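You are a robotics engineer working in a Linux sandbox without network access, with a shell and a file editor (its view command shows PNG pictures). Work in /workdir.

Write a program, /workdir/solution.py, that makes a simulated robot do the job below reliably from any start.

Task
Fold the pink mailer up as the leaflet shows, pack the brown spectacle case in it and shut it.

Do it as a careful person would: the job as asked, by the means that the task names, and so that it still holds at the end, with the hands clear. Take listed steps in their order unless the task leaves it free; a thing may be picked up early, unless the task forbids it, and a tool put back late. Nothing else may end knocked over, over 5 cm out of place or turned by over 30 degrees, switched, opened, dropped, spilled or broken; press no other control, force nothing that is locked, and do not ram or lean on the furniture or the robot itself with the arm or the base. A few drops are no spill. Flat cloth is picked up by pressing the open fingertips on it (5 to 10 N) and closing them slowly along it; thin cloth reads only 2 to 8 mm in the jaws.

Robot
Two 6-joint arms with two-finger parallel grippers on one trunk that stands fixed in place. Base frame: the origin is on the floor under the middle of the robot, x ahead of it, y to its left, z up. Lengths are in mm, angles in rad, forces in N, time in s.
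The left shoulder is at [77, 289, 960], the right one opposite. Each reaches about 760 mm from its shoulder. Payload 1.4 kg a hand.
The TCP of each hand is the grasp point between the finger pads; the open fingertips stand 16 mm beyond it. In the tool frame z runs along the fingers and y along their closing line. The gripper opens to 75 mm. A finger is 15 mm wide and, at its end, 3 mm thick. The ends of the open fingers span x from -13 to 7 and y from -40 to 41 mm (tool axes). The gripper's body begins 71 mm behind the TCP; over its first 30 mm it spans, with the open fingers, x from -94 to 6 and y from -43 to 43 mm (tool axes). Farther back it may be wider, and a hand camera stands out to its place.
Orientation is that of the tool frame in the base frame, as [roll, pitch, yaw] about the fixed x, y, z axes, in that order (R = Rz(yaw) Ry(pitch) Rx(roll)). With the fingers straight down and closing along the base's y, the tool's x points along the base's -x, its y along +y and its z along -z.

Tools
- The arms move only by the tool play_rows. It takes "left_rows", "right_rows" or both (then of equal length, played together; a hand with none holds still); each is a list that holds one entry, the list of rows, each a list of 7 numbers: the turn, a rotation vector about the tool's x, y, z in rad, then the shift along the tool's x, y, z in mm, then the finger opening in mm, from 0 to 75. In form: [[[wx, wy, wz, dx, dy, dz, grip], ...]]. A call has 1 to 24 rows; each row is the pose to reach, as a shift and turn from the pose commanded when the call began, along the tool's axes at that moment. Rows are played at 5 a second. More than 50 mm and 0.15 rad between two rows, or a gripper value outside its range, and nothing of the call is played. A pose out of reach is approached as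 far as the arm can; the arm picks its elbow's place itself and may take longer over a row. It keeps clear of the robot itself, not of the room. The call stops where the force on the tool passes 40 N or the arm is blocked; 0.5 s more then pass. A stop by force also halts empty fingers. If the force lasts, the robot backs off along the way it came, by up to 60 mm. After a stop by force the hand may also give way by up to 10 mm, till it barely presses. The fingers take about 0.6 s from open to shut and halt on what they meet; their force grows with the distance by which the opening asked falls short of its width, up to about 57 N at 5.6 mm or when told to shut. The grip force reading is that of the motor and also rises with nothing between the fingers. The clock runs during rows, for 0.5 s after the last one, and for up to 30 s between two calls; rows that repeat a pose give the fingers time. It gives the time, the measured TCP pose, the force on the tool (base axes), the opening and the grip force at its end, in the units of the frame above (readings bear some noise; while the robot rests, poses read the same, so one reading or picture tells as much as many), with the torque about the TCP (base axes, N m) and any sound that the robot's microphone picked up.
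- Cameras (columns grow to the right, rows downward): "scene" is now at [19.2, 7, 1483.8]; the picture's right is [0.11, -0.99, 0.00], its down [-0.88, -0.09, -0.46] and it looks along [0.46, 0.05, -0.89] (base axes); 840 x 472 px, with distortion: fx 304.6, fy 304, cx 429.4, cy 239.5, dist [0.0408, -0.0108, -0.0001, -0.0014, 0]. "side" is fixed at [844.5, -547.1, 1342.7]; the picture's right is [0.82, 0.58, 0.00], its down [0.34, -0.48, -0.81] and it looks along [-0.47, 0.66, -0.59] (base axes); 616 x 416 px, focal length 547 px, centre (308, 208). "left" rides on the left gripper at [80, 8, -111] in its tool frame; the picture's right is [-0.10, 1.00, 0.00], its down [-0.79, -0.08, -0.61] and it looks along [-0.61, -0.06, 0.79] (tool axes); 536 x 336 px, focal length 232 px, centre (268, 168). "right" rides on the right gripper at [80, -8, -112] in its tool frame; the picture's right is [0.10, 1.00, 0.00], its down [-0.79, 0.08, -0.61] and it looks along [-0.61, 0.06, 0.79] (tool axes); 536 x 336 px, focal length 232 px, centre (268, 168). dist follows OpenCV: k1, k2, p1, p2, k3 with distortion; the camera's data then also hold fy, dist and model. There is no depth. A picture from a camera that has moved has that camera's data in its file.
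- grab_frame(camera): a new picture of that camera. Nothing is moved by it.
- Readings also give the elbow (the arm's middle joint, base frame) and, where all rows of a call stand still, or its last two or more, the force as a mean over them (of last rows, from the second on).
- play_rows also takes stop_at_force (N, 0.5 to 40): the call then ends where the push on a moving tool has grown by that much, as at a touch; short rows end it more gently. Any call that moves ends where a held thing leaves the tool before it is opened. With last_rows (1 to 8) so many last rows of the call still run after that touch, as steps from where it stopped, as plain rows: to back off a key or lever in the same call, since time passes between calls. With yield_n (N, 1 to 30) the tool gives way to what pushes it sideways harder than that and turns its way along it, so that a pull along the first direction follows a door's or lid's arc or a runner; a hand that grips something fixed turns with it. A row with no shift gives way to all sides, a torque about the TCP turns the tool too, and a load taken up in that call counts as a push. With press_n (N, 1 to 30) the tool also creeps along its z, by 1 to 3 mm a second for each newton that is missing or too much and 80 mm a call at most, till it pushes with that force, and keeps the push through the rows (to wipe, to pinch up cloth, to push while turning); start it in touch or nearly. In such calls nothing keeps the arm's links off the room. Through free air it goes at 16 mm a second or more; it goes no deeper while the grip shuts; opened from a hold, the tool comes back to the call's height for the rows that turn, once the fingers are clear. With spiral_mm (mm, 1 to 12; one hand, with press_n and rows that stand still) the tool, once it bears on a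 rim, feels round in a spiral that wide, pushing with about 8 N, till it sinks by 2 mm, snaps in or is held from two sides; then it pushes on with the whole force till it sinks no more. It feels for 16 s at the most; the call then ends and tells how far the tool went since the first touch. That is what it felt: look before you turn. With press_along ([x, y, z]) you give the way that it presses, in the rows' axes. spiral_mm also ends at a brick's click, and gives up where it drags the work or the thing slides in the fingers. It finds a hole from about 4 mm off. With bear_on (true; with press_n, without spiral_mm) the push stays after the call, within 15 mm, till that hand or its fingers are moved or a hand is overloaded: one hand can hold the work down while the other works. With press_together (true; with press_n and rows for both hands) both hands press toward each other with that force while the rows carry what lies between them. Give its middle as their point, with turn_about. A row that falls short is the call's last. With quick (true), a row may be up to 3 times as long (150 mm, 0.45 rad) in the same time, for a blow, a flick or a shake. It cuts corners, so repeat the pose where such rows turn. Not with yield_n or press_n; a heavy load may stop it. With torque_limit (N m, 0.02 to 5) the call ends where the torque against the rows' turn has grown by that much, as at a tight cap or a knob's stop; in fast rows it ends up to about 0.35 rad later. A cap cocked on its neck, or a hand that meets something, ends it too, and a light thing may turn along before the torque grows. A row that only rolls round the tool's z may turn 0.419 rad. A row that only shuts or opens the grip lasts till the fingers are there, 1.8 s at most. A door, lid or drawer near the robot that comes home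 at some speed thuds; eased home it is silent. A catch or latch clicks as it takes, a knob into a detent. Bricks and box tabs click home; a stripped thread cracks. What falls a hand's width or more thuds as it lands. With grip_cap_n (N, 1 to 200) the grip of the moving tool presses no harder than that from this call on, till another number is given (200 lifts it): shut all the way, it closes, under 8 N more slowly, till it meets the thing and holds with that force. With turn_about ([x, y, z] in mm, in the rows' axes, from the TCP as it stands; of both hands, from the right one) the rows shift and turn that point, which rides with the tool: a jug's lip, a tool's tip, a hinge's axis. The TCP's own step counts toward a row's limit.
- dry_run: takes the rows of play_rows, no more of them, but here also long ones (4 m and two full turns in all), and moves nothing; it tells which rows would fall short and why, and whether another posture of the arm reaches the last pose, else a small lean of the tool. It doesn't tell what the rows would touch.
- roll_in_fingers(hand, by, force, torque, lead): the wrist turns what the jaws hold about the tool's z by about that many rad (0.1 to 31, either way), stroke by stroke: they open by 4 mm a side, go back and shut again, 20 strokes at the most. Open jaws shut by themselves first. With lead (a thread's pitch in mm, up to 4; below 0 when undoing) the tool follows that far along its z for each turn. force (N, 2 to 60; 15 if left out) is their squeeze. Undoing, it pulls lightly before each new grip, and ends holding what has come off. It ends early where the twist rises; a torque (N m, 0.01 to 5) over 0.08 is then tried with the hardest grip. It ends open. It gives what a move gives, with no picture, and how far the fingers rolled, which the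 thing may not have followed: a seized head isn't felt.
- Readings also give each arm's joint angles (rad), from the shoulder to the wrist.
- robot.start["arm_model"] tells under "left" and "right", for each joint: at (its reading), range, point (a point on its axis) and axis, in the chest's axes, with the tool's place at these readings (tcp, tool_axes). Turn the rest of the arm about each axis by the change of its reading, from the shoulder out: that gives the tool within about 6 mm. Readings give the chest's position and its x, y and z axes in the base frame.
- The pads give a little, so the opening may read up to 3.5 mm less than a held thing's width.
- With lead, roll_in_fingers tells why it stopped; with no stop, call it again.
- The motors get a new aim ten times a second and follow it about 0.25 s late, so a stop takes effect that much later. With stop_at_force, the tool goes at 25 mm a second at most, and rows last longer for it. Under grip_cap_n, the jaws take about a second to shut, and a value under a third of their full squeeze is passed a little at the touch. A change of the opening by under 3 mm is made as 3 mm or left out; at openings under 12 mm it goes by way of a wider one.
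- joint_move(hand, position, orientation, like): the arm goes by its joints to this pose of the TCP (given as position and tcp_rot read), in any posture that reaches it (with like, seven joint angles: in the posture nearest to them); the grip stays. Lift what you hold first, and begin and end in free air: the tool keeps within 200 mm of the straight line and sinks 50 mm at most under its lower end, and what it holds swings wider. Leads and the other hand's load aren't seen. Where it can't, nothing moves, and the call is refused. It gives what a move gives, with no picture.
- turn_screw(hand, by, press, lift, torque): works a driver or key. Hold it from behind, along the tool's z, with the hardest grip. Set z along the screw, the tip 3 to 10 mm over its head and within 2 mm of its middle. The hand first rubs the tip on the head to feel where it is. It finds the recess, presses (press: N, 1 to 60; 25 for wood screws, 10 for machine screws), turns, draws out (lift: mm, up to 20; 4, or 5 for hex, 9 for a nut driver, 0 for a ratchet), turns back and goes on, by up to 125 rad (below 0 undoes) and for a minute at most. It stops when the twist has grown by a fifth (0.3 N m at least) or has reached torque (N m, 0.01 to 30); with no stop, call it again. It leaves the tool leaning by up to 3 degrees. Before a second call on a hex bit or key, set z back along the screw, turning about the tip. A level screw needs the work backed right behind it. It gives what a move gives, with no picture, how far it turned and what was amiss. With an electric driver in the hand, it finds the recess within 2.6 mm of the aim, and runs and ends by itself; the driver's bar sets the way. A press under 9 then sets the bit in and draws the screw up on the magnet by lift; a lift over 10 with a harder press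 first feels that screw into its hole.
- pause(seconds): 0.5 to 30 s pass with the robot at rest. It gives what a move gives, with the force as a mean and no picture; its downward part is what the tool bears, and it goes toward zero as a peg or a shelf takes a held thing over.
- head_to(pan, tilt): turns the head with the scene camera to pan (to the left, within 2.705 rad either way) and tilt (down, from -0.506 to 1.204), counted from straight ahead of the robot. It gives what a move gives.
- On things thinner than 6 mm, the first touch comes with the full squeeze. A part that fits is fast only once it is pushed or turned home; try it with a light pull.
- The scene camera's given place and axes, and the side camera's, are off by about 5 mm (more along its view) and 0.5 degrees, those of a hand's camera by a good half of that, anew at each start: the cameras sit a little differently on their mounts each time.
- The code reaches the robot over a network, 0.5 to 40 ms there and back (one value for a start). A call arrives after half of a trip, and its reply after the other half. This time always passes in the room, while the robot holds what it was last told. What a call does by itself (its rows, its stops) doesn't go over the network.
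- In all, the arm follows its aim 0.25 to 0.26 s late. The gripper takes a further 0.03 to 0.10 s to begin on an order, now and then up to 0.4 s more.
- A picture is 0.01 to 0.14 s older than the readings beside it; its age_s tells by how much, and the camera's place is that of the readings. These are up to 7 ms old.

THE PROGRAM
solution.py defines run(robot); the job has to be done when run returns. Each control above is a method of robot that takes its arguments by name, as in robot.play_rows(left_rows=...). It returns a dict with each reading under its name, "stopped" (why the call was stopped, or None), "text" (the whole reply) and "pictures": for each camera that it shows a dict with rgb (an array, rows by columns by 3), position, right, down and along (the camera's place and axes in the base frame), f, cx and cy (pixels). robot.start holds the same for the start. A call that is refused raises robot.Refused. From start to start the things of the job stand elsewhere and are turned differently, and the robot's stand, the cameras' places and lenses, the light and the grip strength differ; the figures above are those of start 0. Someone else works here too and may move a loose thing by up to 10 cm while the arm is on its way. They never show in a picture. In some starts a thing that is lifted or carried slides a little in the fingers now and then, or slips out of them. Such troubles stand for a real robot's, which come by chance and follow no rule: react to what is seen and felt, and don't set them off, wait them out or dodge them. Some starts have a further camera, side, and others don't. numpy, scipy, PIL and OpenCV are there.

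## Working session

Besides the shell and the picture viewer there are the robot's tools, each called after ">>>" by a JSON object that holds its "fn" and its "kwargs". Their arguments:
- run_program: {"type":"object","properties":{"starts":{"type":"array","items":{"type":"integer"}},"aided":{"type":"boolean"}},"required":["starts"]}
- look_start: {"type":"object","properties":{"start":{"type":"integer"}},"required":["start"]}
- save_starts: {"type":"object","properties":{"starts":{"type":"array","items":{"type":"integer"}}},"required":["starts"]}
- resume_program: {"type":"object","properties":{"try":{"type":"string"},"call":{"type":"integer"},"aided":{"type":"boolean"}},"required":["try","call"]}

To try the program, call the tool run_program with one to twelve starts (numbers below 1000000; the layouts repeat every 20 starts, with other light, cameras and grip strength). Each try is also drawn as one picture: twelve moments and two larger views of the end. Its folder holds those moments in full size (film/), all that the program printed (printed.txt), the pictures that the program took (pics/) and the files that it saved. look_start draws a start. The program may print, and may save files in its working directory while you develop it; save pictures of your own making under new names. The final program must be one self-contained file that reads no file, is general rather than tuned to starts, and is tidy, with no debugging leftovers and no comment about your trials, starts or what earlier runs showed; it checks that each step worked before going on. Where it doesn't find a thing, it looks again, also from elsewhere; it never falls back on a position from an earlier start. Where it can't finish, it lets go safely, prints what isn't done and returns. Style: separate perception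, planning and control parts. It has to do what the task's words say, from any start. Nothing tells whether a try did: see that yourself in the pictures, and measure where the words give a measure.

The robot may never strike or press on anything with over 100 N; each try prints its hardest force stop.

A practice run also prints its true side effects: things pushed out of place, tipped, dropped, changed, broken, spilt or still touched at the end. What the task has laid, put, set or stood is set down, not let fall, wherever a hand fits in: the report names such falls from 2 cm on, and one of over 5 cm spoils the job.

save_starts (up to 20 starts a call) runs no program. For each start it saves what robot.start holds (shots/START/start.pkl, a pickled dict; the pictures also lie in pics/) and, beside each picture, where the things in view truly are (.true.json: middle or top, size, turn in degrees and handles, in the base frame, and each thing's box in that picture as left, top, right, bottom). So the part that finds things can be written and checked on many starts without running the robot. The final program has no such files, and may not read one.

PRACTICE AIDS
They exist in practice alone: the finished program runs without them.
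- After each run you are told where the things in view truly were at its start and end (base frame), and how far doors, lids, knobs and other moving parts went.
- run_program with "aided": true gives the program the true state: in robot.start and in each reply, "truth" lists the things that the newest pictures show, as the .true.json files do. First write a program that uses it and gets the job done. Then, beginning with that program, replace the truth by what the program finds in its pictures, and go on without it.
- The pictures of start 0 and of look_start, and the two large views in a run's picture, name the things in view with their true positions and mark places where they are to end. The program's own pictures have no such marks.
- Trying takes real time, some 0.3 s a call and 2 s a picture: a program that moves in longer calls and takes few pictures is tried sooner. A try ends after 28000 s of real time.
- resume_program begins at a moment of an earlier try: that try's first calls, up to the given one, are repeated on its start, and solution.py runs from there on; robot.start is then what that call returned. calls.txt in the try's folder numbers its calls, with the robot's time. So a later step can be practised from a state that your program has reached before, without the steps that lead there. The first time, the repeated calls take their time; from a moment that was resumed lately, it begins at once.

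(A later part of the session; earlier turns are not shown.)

```bash
cd /workdir; ls; ls src; wc -l src/*.py; cat mk; cat last
```

```text
__pycache__
dev
last
pics
runs
shots
solution.py
src
start0
chk.py
dbg.py
dbg_run.py
dry.py
lib.py
mk
p1_maths.py
p2_model.py
p3_arm.py
p4_vision.py
p5_control.py
p6_plan.py
p7_job.py
p8_steps.py
rs.sh
x_a.py
x_b.py
x_cal.py
   78 src/chk.py
  102 src/dbg.py
    4 src/dbg_run.py
   54 src/dry.py
    2 src/lib.py
   86 src/p1_maths.py
  126 src/p2_model.py
   91 src/p3_arm.py
  305 src/p4_vision.py
  197 src/p5_control.py
  445 src/p6_plan.py
  120 src/p7_job.py
  347 src/p8_steps.py
   18 src/x_a.py
    8 src/x_b.py
   24 src/x_cal.py
 2007 total
#!/bin/sh
d=$(ls -d /workdir/runs/* | tail -1); echo $d; cat $d/out.txt; tail -5 $d/printed.txt 2>/dev/nullcat: mk: No such file or directory
```

```bash
cd /workdir/src; cat p1_maths.py p2_model.py p3_arm.py
```

```text
"""Fold a roll-end mailer, pack a spectacle case in it and shut it, with two arms.

Lengths are in mm, forces in N; angles are in degrees, but for the joints (rad).
The mailer's frame has its origin on the table under the middle of the base,
x toward the mailer's right, y toward its lid and z up.
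"""
import re
from itertools import product

import cv2
import numpy as np
from scipy.ndimage import binary_fill_holes, distance_transform_edt, map_coordinates
from scipy.optimize import least_squares
from scipy.spatial.transform import Rotation

# ------------------------------------------------------------------ maths

X, Y, Z = np.eye(3)


def unit(v):
    v = np.asarray(v, float)
    return v / np.linalg.norm(v)


def cos(degrees):
    return np.cos(np.radians(degrees))


def sin(degrees):
    return np.sin(np.radians(degrees))


def rotation(vector):
    """The matrix of a rotation vector in rad."""
    return cv2.Rodrigues(np.asarray(vector, float))[0]


def turn(axis, degrees):
    return rotation(np.asarray(axis) * np.radians(degrees))


def rotation_vector(matrix):
    return Rotation.from_matrix(matrix).as_rotvec()


def pose(matrix, position):
    result = np.eye(4)
    result[:3, :3], result[:3, 3] = matrix, position
    return result


def inverse(frame):
    return pose(frame[:3, :3].T, -frame[:3, :3].T @ frame[:3, 3])


def apply(frame, points):
    return np.asarray(points, float) @ frame[:3, :3].T + frame[:3, 3]


def nudge(change):
    """The pose for a turn (three values in degrees) and a shift (three values)."""
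    return pose(rotation(np.radians(change[:3])), change[3:6])


def difference(a, b):
    """The nudge that leads from pose a to pose b."""
    step = inverse(a) @ b
    return np.r_[np.degrees(rotation_vector(step[:3, :3])), step[:3, 3]]


def between(a, b, share):
    return a @ nudge(difference(a, b) * share)


def bearing(vector):
    return np.degrees(np.arctan2(vector[1], vector[0]))


def heading(frame):
    return bearing(frame[:3, 0])


def wrap(degrees):
    return (degrees + 180) % 360 - 180


# ------------------------------------------------------------------ the mailer

TABLE_Z = 740.0
BOARD = 2.8


def on_table(x, y, yaw):
    return pose(turn(Z, yaw), [x, y, TABLE_Z])


def blank_panels():
    """name: (parent, a point on the crease, way out from the crease, outline), all flat."""
    def mirrored(half):
        return half + [(-x, y) for x, y in half[::-1]]

    notch = [(10 * sin(a), -108 + 10 * cos(a)) for a in (15, 40, 65, 90)]
    tuck = [(84, 217.5), (84, 242), (82, 251), (77, 257.5), (70, 261.5), (62, 262.5)]
    ear = [(95, 58.5), (146, 59), (149, 62), (149, 90), (137, 98), (124, 104), (95, 106.5)]
    wing = [(87.5, 110.5), (100, 115), (111, 124), (124, 142), (130.5, 159), (130.5, 196),
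            (87.5, 211)]
    panels = {
        "base": (None, 0 * X, 0 * X, mirrored([(98, -56.5), (98, 56.5)])),
        "front": ("base", -56.5 * Y, -Y, mirrored(notch + [(95, -108), (95, -56.5)])),
        "back": ("base", 56.5 * Y, Y, mirrored([(95, 56.5), (95, 107.5)])),
        "lid": ("back", 107.5 * Y, Y, mirrored([(87.5, 107.5), (87.5, 217.5)])),
        "tuck": ("lid", 217.5 * Y, Y, mirrored(tuck)),
    }
    for side, s in (("left", -1), ("right", 1)):
        def add(name, parent, x, outline, t=1):
            outline = [(s * a, t * b) for a, b in outline][::s * t]
            panels[f"{side} {name}"] = (parent, s * x * X, s * X, outline)

        add("outer", "base", 98, [(98, -56.5), (149.5, -56.5), (149.5, 56.5), (98, 56.5)])
        add("top", f"{side} outer", 149.5, [(149.5, -55), (156.5, -54), (156.5, 54), (149.5, 55)])
        add("inner", f"{side} top", 156.5,
            [(156.5, -54), (206.5, -51.5), (206.5, 51.5), (156.5, 54)])
        add("front ear", "front", 95, ear, -1)
        add("back ear", "back", 95, ear)
        add("wing", "lid", 87.5, wing)
    return panels


PANELS = blank_panels()
NAMES = list(PANELS)
CASE = np.array([150, 52, 32.0])
BLANK_REACH = 280


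def panel_poses(angles):
    """Takes each panel's flat coordinates (z from mid-board) into the mailer's frame."""
    poses = {"base": pose(np.eye(3), Z * BOARD / 2)}
    for name, (parent, crease, out, _) in PANELS.items():
        if parent:
            fold = turn((out[1], -out[0], 0), angles.get(name, 0))
            poses[name] = poses[parent] @ pose(fold, crease - fold @ crease)
    return np.array(list(poses.values()))


def crease_lines(poses):
    """A point on each panel's crease and the axis that it folds about, in the poses' frame."""
    points = np.array([apply(p, panel[1]) for p, panel in zip(poses, PANELS.values())])
    axes = np.array([p[:3, :3] @ np.cross(panel[2], Z) for p, panel in zip(poses, PANELS.values())])
    return points, axes


def carries(name, other):
    """Whether folding the first panel moves the other one."""
    return other is not None and (other == name or carries(name, PANELS[other][0]))


CARRIES = np.array([[carries(name, other) for other in NAMES] for name in NAMES])


def crease_moment(name, angle, rest):
    """About what it takes (N mm) to hold a crease at an angle; it keeps a set past 9 degrees."""
    stiffness = 1.2 if "ear" in name else 2.5 if " " in name else 4 if name == "tuck" else 5.5
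    return stiffness * (angle - max(rest, 0.545 * (angle - 9)))


def blank_map():
    """The flat blank at 2 px a mm, each panel drawn with its index, -1 around it."""
    labels = np.full((4 * BLANK_REACH,) * 2, -1, np.int32)
    for index, panel in enumerate(PANELS.values()):
        corners = np.round((np.array(panel[3]) + BLANK_REACH) * 2).astype(np.int32)
        cv2.fillPoly(labels, [corners], index)
    return labels


def blank_edges():
    """Points along every panel's outline: panel index, place and outward normal."""
    indices, points, normals = [], [], []
    for index, panel in enumerate(PANELS.values()):
        corners = np.c_[panel[3], np.zeros(len(panel[3]))]
        for a, b in zip(corners, np.roll(corners, -1, 0)):
            count = max(1, int(np.linalg.norm(b - a) / 4))
            for share in (np.arange(count) + 0.5) / count:
                indices.append(index)
                points.append(a + (b - a) * share)
                normals.append(unit(np.cross(b - a, Z)))
    return np.array(indices), np.array(points), np.array(normals)


BLANK_MAP = blank_map()
EDGE_PANEL, EDGE_POINT, EDGE_NORMAL = blank_edges()


def panel_at(points):
    """The panel index at flat coordinates, -1 off the blank."""
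    cells = np.clip(np.round((points[..., :2] + BLANK_REACH) * 2), 0, len(BLANK_MAP) - 1)
    cells = cells.astype(int)
    return BLANK_MAP[cells[..., 1], cells[..., 0]]


def first_hit(poses, eye, points):
    """For sight lines from the eye through the points: the first panel met, or -1."""
    nearest, hit = np.full(len(points), np.inf), np.full(len(points), -1)
    for index, frame in enumerate(poses):
        local = inverse(frame)
        start = apply(local, eye)
        way = apply(local, points) - start
        depth = (np.sign(start[2]) * BOARD / 2 - start[2]) / np.where(way[:, 2] == 0, 1e-9, way[:, 2])
        met = (depth > 0) & (depth < nearest) & (panel_at(start + way * depth[:, None]) == index)
        nearest[met], hit[met] = depth[met], index
    return hit


# ------------------------------------------------------------------ the arms' model

SIDES = {"left": 1, "right": -1}
OPEN = 75.0
TIP = np.array([2.0, 0, 16])
APEXES = np.array([[4.3, -40.2, 16], [4.3, 40.2, 16]])
STIFFNESS = np.array([80, 80, 80, 10, 10, 10.0])
BACKLASH = np.radians([0.14, 0.05, 0.03, 0.04, 0.07, 0.05])


class Arm:
    """Kinematics of one arm, with the errors that its own camera has shown."""
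    JOINTS = [0, 1, 3, 4, 5, 6]
    ERROR_SPREAD = np.array([0.8, 0.8, 0.8, 2, 2, 4, 0.3, 0.3, 0.3, 2, 2, 4])

    def __init__(self, start, side):
        model = start["arm_model"][side]
        chest = pose(np.array(start["chest axes"]).T, start["chest position"])
        self.side = side
        self.home = np.array(model["at"])[self.JOINTS]
        self.limits = np.array(model["range"])[self.JOINTS].T + [[0.05], [-0.05]]
        self.points = apply(chest, np.array(model["point"])[self.JOINTS])
        self.axes = [unit(chest[:3, :3] @ model["axis"][j]) for j in self.JOINTS]
        tool = Rotation.from_matrix(np.array(model["tool_axes"]).T).as_matrix()
        self.tool = chest @ pose(tool, model["tcp"])
        self.errors = np.zeros(len(self.ERROR_SPREAD))
        self.mount = inverse(read_pose(start, side)) @ camera_pose(start["pictures"][side])

    def chain(self, joints):
        """The tool's pose, and a point on each joint's axis with its direction."""
        frame, points, axes = np.eye(4), [], []
        for point, axis, angle in zip(self.points, self.axes, joints - self.home):
            points.append(apply(frame, point))
            axes.append(frame[:3, :3] @ axis)
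            step = rotation(axis * angle)
            frame = frame @ pose(step, point - step @ point)
        return frame @ self.tool, np.array(points), np.array(axes)

    def jacobian(self, joints):
        frame, points, axes = self.chain(joints)
        return frame, np.vstack([np.cross(axes, frame[:3, 3] - points).T, axes.T])

    def true_pose(self, joints):
        return self.chain(joints + np.radians(self.errors[:6]))[0]

    def true_mount(self):
        return self.mount @ nudge(self.errors[6:])

    def true_camera(self, joints):
        return self.true_pose(joints) @ self.true_mount()

    def solve(self, goal, joints, true=True):
        """The joint readings nearest to the given ones for a pose, and by how much they miss."""
        weights = np.array([1, 1, 1, 200, 200, 200.0])
        for _ in range(40):
            frame, jacobian = self.jacobian(joints + true * np.radians(self.errors[:6]))
            miss = weights * np.r_[goal[:3, 3] - frame[:3, 3],
                                   rotation_vector(goal[:3, :3] @ frame[:3, :3].T)]
            if np.linalg.norm(miss) < 0.05:
                break
            jacobian = jacobian * weights[:, None]
            step = np.linalg.solve(jacobian.T @ jacobian + 25 * np.eye(6), jacobian.T @ miss)
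            joints = np.clip(joints + step * min(1, 0.4 / np.abs(step).max()), *self.limits)
        return joints, np.linalg.norm(miss)

    def read_joints(self, reading):
        joints = np.array(reading[f"{self.side}_joint angles"])[self.JOINTS]
        return self.solve(read_pose(reading, self.side), joints, true=False)[0]


def read_pose(reading, side):
    return pose(Rotation.from_euler("xyz", reading[f"{side}_tcp_rot"]).as_matrix(),
                reading[f"{side}_position"])


def camera_pose(picture):
    axes = np.c_[picture["right"], picture["down"], picture["along"]]
    return pose(Rotation.from_matrix(axes).as_matrix(), picture["position"])


def finger_corners(side, opening):
    """The hull of one finger in the tool's frame; side is +1 or -1 along its y."""
    sections = ((16, -2, 2.5), (0, -15, 6), (-20, -33, 14), (-40, -59, 22), (-56, -92, 28))
    return np.array([(x, side * (opening / 2 + y), z)
                     for z, back, thick in sections for x in (back, 8) for y in (0, thick)])


PALM = np.array([(x, y, z) for x in (-100, 10) for y in (-45, 45) for z in (-56, -90)])
CAMERA_BODY = np.array([(x, y, z) for x in (55, 100) for y in (-30, 30) for z in (-84, -135)])
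```

```bash
cd /workdir/src; cat p5_control.py p7_job.py
```

```text
# ------------------------------------------------------------------ control


class Trouble(Exception):
    """A step of the job can't be done."""


NO_LOAD = np.zeros((2, 3))


class Way:
    """One stage of a hand's path: its pose, its opening, and the force that a point of it exerts.

    drive is the direction in which it has to push harder if that point lags behind.
    """

    def __init__(self, tool, opening=None, point=TIP, force=0, drive=0, torque=0):
        self.tool, self.opening, self.point = tool, opening, point
        self.force, self.drive, self.torque = np.zeros((3, 3)) + np.broadcast_arrays(force, drive, torque, X)[:3]

    def place(self):
        return apply(self.tool, self.point)

    def shifted(self, shift):
        return Way(pose(np.eye(3), shift) @ self.tool, self.opening, self.point)

    def raised(self, height):
        return self.shifted(Z * height)

    def backed(self, length):
        return self.shifted(-self.tool[:3, 2] * length)

    def pushing(self, more, drive=0):
        return Way(self.tool, self.opening, self.point, self.force + more, self.drive + drive, self.torque)


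def rows_between(a, b):
    change = difference(a, b)
    return 1 + int(max(np.linalg.norm(change[3:]) / 45, np.linalg.norm(change[:3]) / 8))


def in_step(paths):
    """Both hands' lists as one list of pairs, the shorter one drawn out."""
    length = max(map(len, paths.values()))
    return [{side: path[max((k + 1) * len(path) // length - 1, 0)] for side, path in paths.items()}
            for k in range(length)]


class Hands:
    """Moves both soft arms, making up for their sag, their friction and the loads wanted."""
    FRICTION = np.radians([0.36, 0.72, 0.5, 0.36, 0.48, 0.36])
    SAG = np.radians([0, 0.05, -0.12, 0.03, -0.03, 0])

    def __init__(self, robot):
        self.robot, self.reading = robot, robot.start
        self.arms = {side: Arm(robot.start, side) for side in SIDES}
        self.commanded = {side: read_pose(robot.start, side) for side in SIDES}
        self.sense = {side: np.zeros(6) for side in SIDES}
        self.aim = {side: self.joints(side) for side in SIDES}
        self.goal = dict(self.aim)
        self.load = dict.fromkeys(SIDES, NO_LOAD)
        self.opening = dict.fromkeys(SIDES, OPEN)
        self.astray, self.unsure = set(), set()

    def joints(self, side):
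        return self.arms[side].read_joints(self.reading) - BACKLASH * self.sense[side]

    def tool(self, side):
        return self.arms[side].true_pose(self.joints(side))

    def width(self, side):
        return self.reading[f"{side}_grip_width"]

    def trace(self, side, frame, ways, step):
        """The joint angles, load and opening at even steps along straight stages."""
        arm, joints = self.arms[side], self.goal[side]
        last, stages = (arm.true_pose(joints), self.load[side], self.opening[side]), []
        for way in ways:
            tool, force = frame @ way.tool, frame[:3, :3] @ way.force
            load = np.array([force, np.cross(tool[:3, :3] @ way.point, force) + frame[:3, :3] @ way.torque])
            opening = last[2] if way.opening is None else way.opening
            change = difference(last[0], tool)
            count = 1 + int(max(np.linalg.norm(change[3:]) / step, np.linalg.norm(change[:3]) / 7,
                                np.linalg.norm(force - last[1][0]) / 4, abs(opening - last[2]) / 25))
            for share in np.arange(1, count + 1) / count:
                joints, miss = arm.solve(last[0] @ nudge(change * share), joints)
                if miss > 3:
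                    raise Trouble(f"the {side} hand can't reach its place")
                stages.append((joints, last[1] + (load - last[1]) * share,
                               last[2] + (opening - last[2]) * share))
            last = (tool, load, opening)
        return stages

    def follow(self, frame, paths, step=12, grip=None, **options):
        """Each hand named passes through its ways, which are given in the frame."""
        for side in self.astray & set(paths):
            self.set_anew(side)
        paths = {side: self.trace(side, frame, ways, step) for side, ways in paths.items()}
        if grip is not None:
            paths = {side: [(joints, load, grip) for joints, load, _ in stages]
                     for side, stages in paths.items()}
        self.play(paths, **options)

    def drive(self, frame, paths, step=6, most=14):
        """Follows the ways one by one, pushing harder or less hard by how far each hand lags."""
        extra = dict.fromkeys(paths, 0.0)
        for ways in zip(*paths.values()):
            ways = dict(zip(paths, ways))
            self.follow(frame, {side: [way.pushing(way.drive * extra[side])]
                                for side, way in ways.items()}, step)
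            for side, way in ways.items():
                lag = (way.place() - apply(inverse(frame) @ self.tool(side), way.point)) @ way.drive
                extra[side] = np.clip(extra[side] + 0.22 * lag, -way.force @ way.drive, most)
                self.on_step(side, frame, way, extra[side])

    def on_step(self, *a): pass

    def grip(self, side, opening, cap=200, rows=3):
        self.play({side: [(self.goal[side], self.load[side], opening)] * rows}, grip_cap_n=cap)

    def swing(self, **goals):
        """Each hand named goes by its joints to a (joint angles, opening), in free air."""
        paths = {}
        for side, (joints, opening) in goals.items():
            off = difference(self.commanded[side], read_pose(self.reading, side))
            if side in self.astray | self.unsure or np.linalg.norm(off * [4, 4, 4, 1, 1, 1]) > 18:
                self.set_anew(side)
            count = 1 + int(np.abs((joints - self.goal[side]) * [2, 2, 2, 1, 1, 1]).max() / 0.12)
            paths[side] = [(self.goal[side] + (joints - self.goal[side]) * (k + 1) / count,
                            NO_LOAD, opening) for k in range(count)]
        self.play(paths)

    def set_anew(self, side):
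        """After a move that fell short, gives the arm a known aim again: just above itself."""
        arm = self.arms[side]
        tool = pose(np.eye(3), Z * 10) @ read_pose(self.reading, side)
        self.reading = self.robot.joint_move(
            hand=side, position=tool[:3, 3].tolist(), like=self.reading[f"{side}_joint angles"],
            orientation=Rotation.from_matrix(tool[:3, :3]).as_euler("xyz").tolist())
        self.commanded[side], self.sense[side], self.load[side] = tool, np.zeros(6), NO_LOAD
        self.aim[side] = self.goal[side] = arm.solve(tool, self.joints(side), true=False)[0]
        self.astray.discard(side)
        self.unsure.discard(side)

    def aims(self, side, stages):
        """What to ask of the joints so that they come to the stages' angles and loads."""
        arm, result = self.arms[side], []
        for joints, load, opening in stages:
            change = joints - self.goal[side]
            self.sense[side] = np.where(np.abs(change) > 0.001, np.sign(change), self.sense[side])
            lead = arm.jacobian(joints)[1].T @ load.ravel() / 1000 / STIFFNESS
            aim = np.clip(joints + lead + self.FRICTION * self.sense[side] + self.SAG, *arm.limits)
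            count = rows_between(arm.chain(self.aim[side])[0], arm.chain(aim)[0])
            result += [(arm.chain(self.aim[side] + (aim - self.aim[side]) * (k + 1) / count)[0],
                        opening) for k in range(count)]
            self.aim[side], self.goal[side] = aim, joints
            self.load[side], self.opening[side] = load, opening
        return result

    def row(self, side, tool, opening):
        step = difference(self.commanded[side], tool)
        return [*np.radians(step[:3]).tolist(), *step[3:].tolist(), float(opening)]

    def play(self, paths, **options):
        """Plays the stages, going on when a flap leaves the jaws and giving up at any other stop."""
        queue = in_step({side: self.aims(side, stages) for side, stages in paths.items()})
        while queue:
            batch = [step for step in queue[:24] if step.keys() == queue[0].keys()]
            rows = {f"{side}_rows": [[self.row(side, *step[side]) for step in batch]] for side in batch[0]}
            self.reading = self.robot.play_rows(**rows, **options)
            self.on_reply()
            stop = self.reading["stopped"]
            if stop and "left the tool" in stop:
                row = re.search(r"row (\d+)", stop)
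                queue = queue[int(row[1]) - 1 if row else 0:]
                queue = self.taking_up(queue[0]) + queue[1:]
            elif stop or "out of reach" in self.reading["text"]:
                self.astray.update(SIDES)
                raise Trouble(stop or "a hand fell short of its place")
            else:
                self.commanded.update({side: tool for side, (tool, _) in batch[-1].items()})
                queue = queue[len(batch):]

    def taking_up(self, step):
        """The steps by which both hands regain their aims, which a stop has set to their readings."""
        paths = {}
        for side in SIDES:
            now, held = read_pose(self.reading, side), self.arms[side].chain(self.aim[side])[0]
            tool, opening = step.get(side, (held, self.opening[side]))
            count = rows_between(now, tool)
            paths[side] = [(between(now, tool, (k + 1) / count), opening) for k in range(count)]
            self.commanded[side] = now
        self.unsure.update(SIDES)
        return in_step(paths)

    def on_reply(self): pass


# ------------------------------------------------------------------ hands and eyes together

ROOM = np.eye(4)
OTHER = {"left": "right", "right": "left"}
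LOOKOUTS = {"left": 205, "right": -30}


class Bench:
    """The hands and cameras, with what is known about the mailer."""

    def __init__(self, robot):
        self.robot, self.hands = robot, Hands(robot)
        self.arms = self.hands.arms
        self.frame, self.angles, self.table = None, {}, None
        self.watching, self.entries = set(), {}
        self.scene = camera_pose(robot.start["pictures"]["scene"])
        self.table_colour = dict.fromkeys(["scene", *SIDES])

    def rest(self, *sides):
        self.watching -= set(sides)
        self.hands.swing(**{side: (rest_joints(self.arms[side]), OPEN) for side in sides})

    def withdraw(self, *sides):
        """The hands go to where their cameras overlook the mailer."""
        target, yaw = apply(self.frame, [0, 20, 20]), heading(self.frame)
        self.hands.swing(**{side: (lookout_joints(self.arms[side], target, yaw + LOOKOUTS[side]), OPEN)
                            for side in sides})
        self.watching |= set(sides)

    def view(self, camera):
        """A new picture, with the hands masked out."""
        self.shot = self.robot.grab_frame(camera=camera)
        place = (self.scene if camera == "scene"
                 else self.arms[camera].true_camera(self.hands.joints(camera)))
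        view = View(self.shot["pictures"][camera], place, self.table_colour[camera])
        self.table_colour[camera] = view.table_colour
        for side in SIDES:
            width = self.hands.width(side)
            for part in (finger_corners(1, width), finger_corners(-1, width), PALM, CAMERA_BODY):
                if side != camera or part is not CAMERA_BODY:
                    view.hide(apply(self.hands.tool(side), part))
        return view

    def survey(self):
        """Finds the flat blank and learns the errors of the arms and cameras from views of it."""
        self.rest(*SIDES)
        scene = self.view("scene")
        frame = Fit([scene], find_blank(scene)[0], {}, [0.01, 0.01, 4, 10, 10, 0.01]).frame
        sightings = {side: [] for side in SIDES}
        for side, arm in self.arms.items():
            for joints in survey_joints(arm, frame):
                self.hands.swing(**{side: (joints, OPEN)})
                view = self.view(side)
                guess, _ = find_blank(view, heading(frame) + np.arange(-12, 13, 3))
                fit = Fit([view], guess, {}, [4, 4, 4, 15, 15, 15], reaches=(24, 16, 8, 4, 2.5))
                if fit.share > 0.75:
                    sightings[side].append(Sighting(self.hands.joints(side), view, fit))
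            self.rest(side)
        self.frame, miss = calibrate(self.arms, sightings, frame)
        print('calibrated', [len(s) for s in sightings.values()], round(miss, 2))
        scene.slack = np.array([0.5, 0.5, 0.5, 6, 6, 8])
        self.scene = scene.camera = Fit([scene], self.frame, {}, np.full(6, 0.01)).cameras[0]
        self.table = find_table(scene, self.frame)

    def look(self, shift=12):
        """Takes the hands off and finds the mailer and its angles anew."""
        self.withdraw(*SIDES)
        views = [self.view(camera) for camera in ("left", "right", "scene")]
        for view in views:
            view.slack = np.array([0.2, 0.2, 0.2, 1.5, 1.5, 1.5])
        self.views = views
        self.estimate(views, shift)

    def estimate(self, views, shift):
        fit = Fit(views, self.frame, self.angles, [0.01, 0.01, shift / 3, shift, shift, 0.01])
        self.frame = fit.frame
        return fit

    def approach(self, frame=None, **ways):
        """Each hand named goes by its joints to a way in free air."""
        if self.watching - set(ways):
            self.rest(*self.watching - set(ways))
        self.watching, goals = set(), {}
        for side, way in ways.items():
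            arm = self.arms[side]
            joints, miss = arm.solve((self.frame if frame is None else frame) @ way.tool, arm.home)
            if miss > 3:
                raise Trouble(f"the {side} hand can't reach its place")
            goals[side] = (joints, way.opening)
        self.hands.swing(**goals)

    def move(self, side, ways, **options):
        self.hands.follow(self.frame, {side: ways}, **options)

    def move_both(self, **paths):
        self.hands.follow(self.frame, paths)

    def drive(self, most=14, **paths):
        self.hands.drive(self.frame, paths, most=most)

    def hold(self, side, ways):
        self.approach(**{side: ways[0]})
        self.move(side, ways[1:])
        self.entries[side] = ways[:-1]

    def here(self, side, point=TIP):
        """The way that a hand has truly come to."""
        return Way(inverse(self.frame) @ self.hands.tool(side), self.hands.opening[side], point)

    def leave(self, side):
        """The hand stops pushing, lifts a little and goes out by the way that it came."""
        way = self.here(side)
        self.move(side, [way, way.raised(8), self.entries[side][0]])

    def rise(self, height, *sides):
        """The hands stop pushing and go straight up from where they are."""
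        here = {side: Way(self.hands.tool(side)) for side in sides}
        self.hands.follow(ROOM, {side: [way, way.raised(height)] for side, way in here.items()})
```

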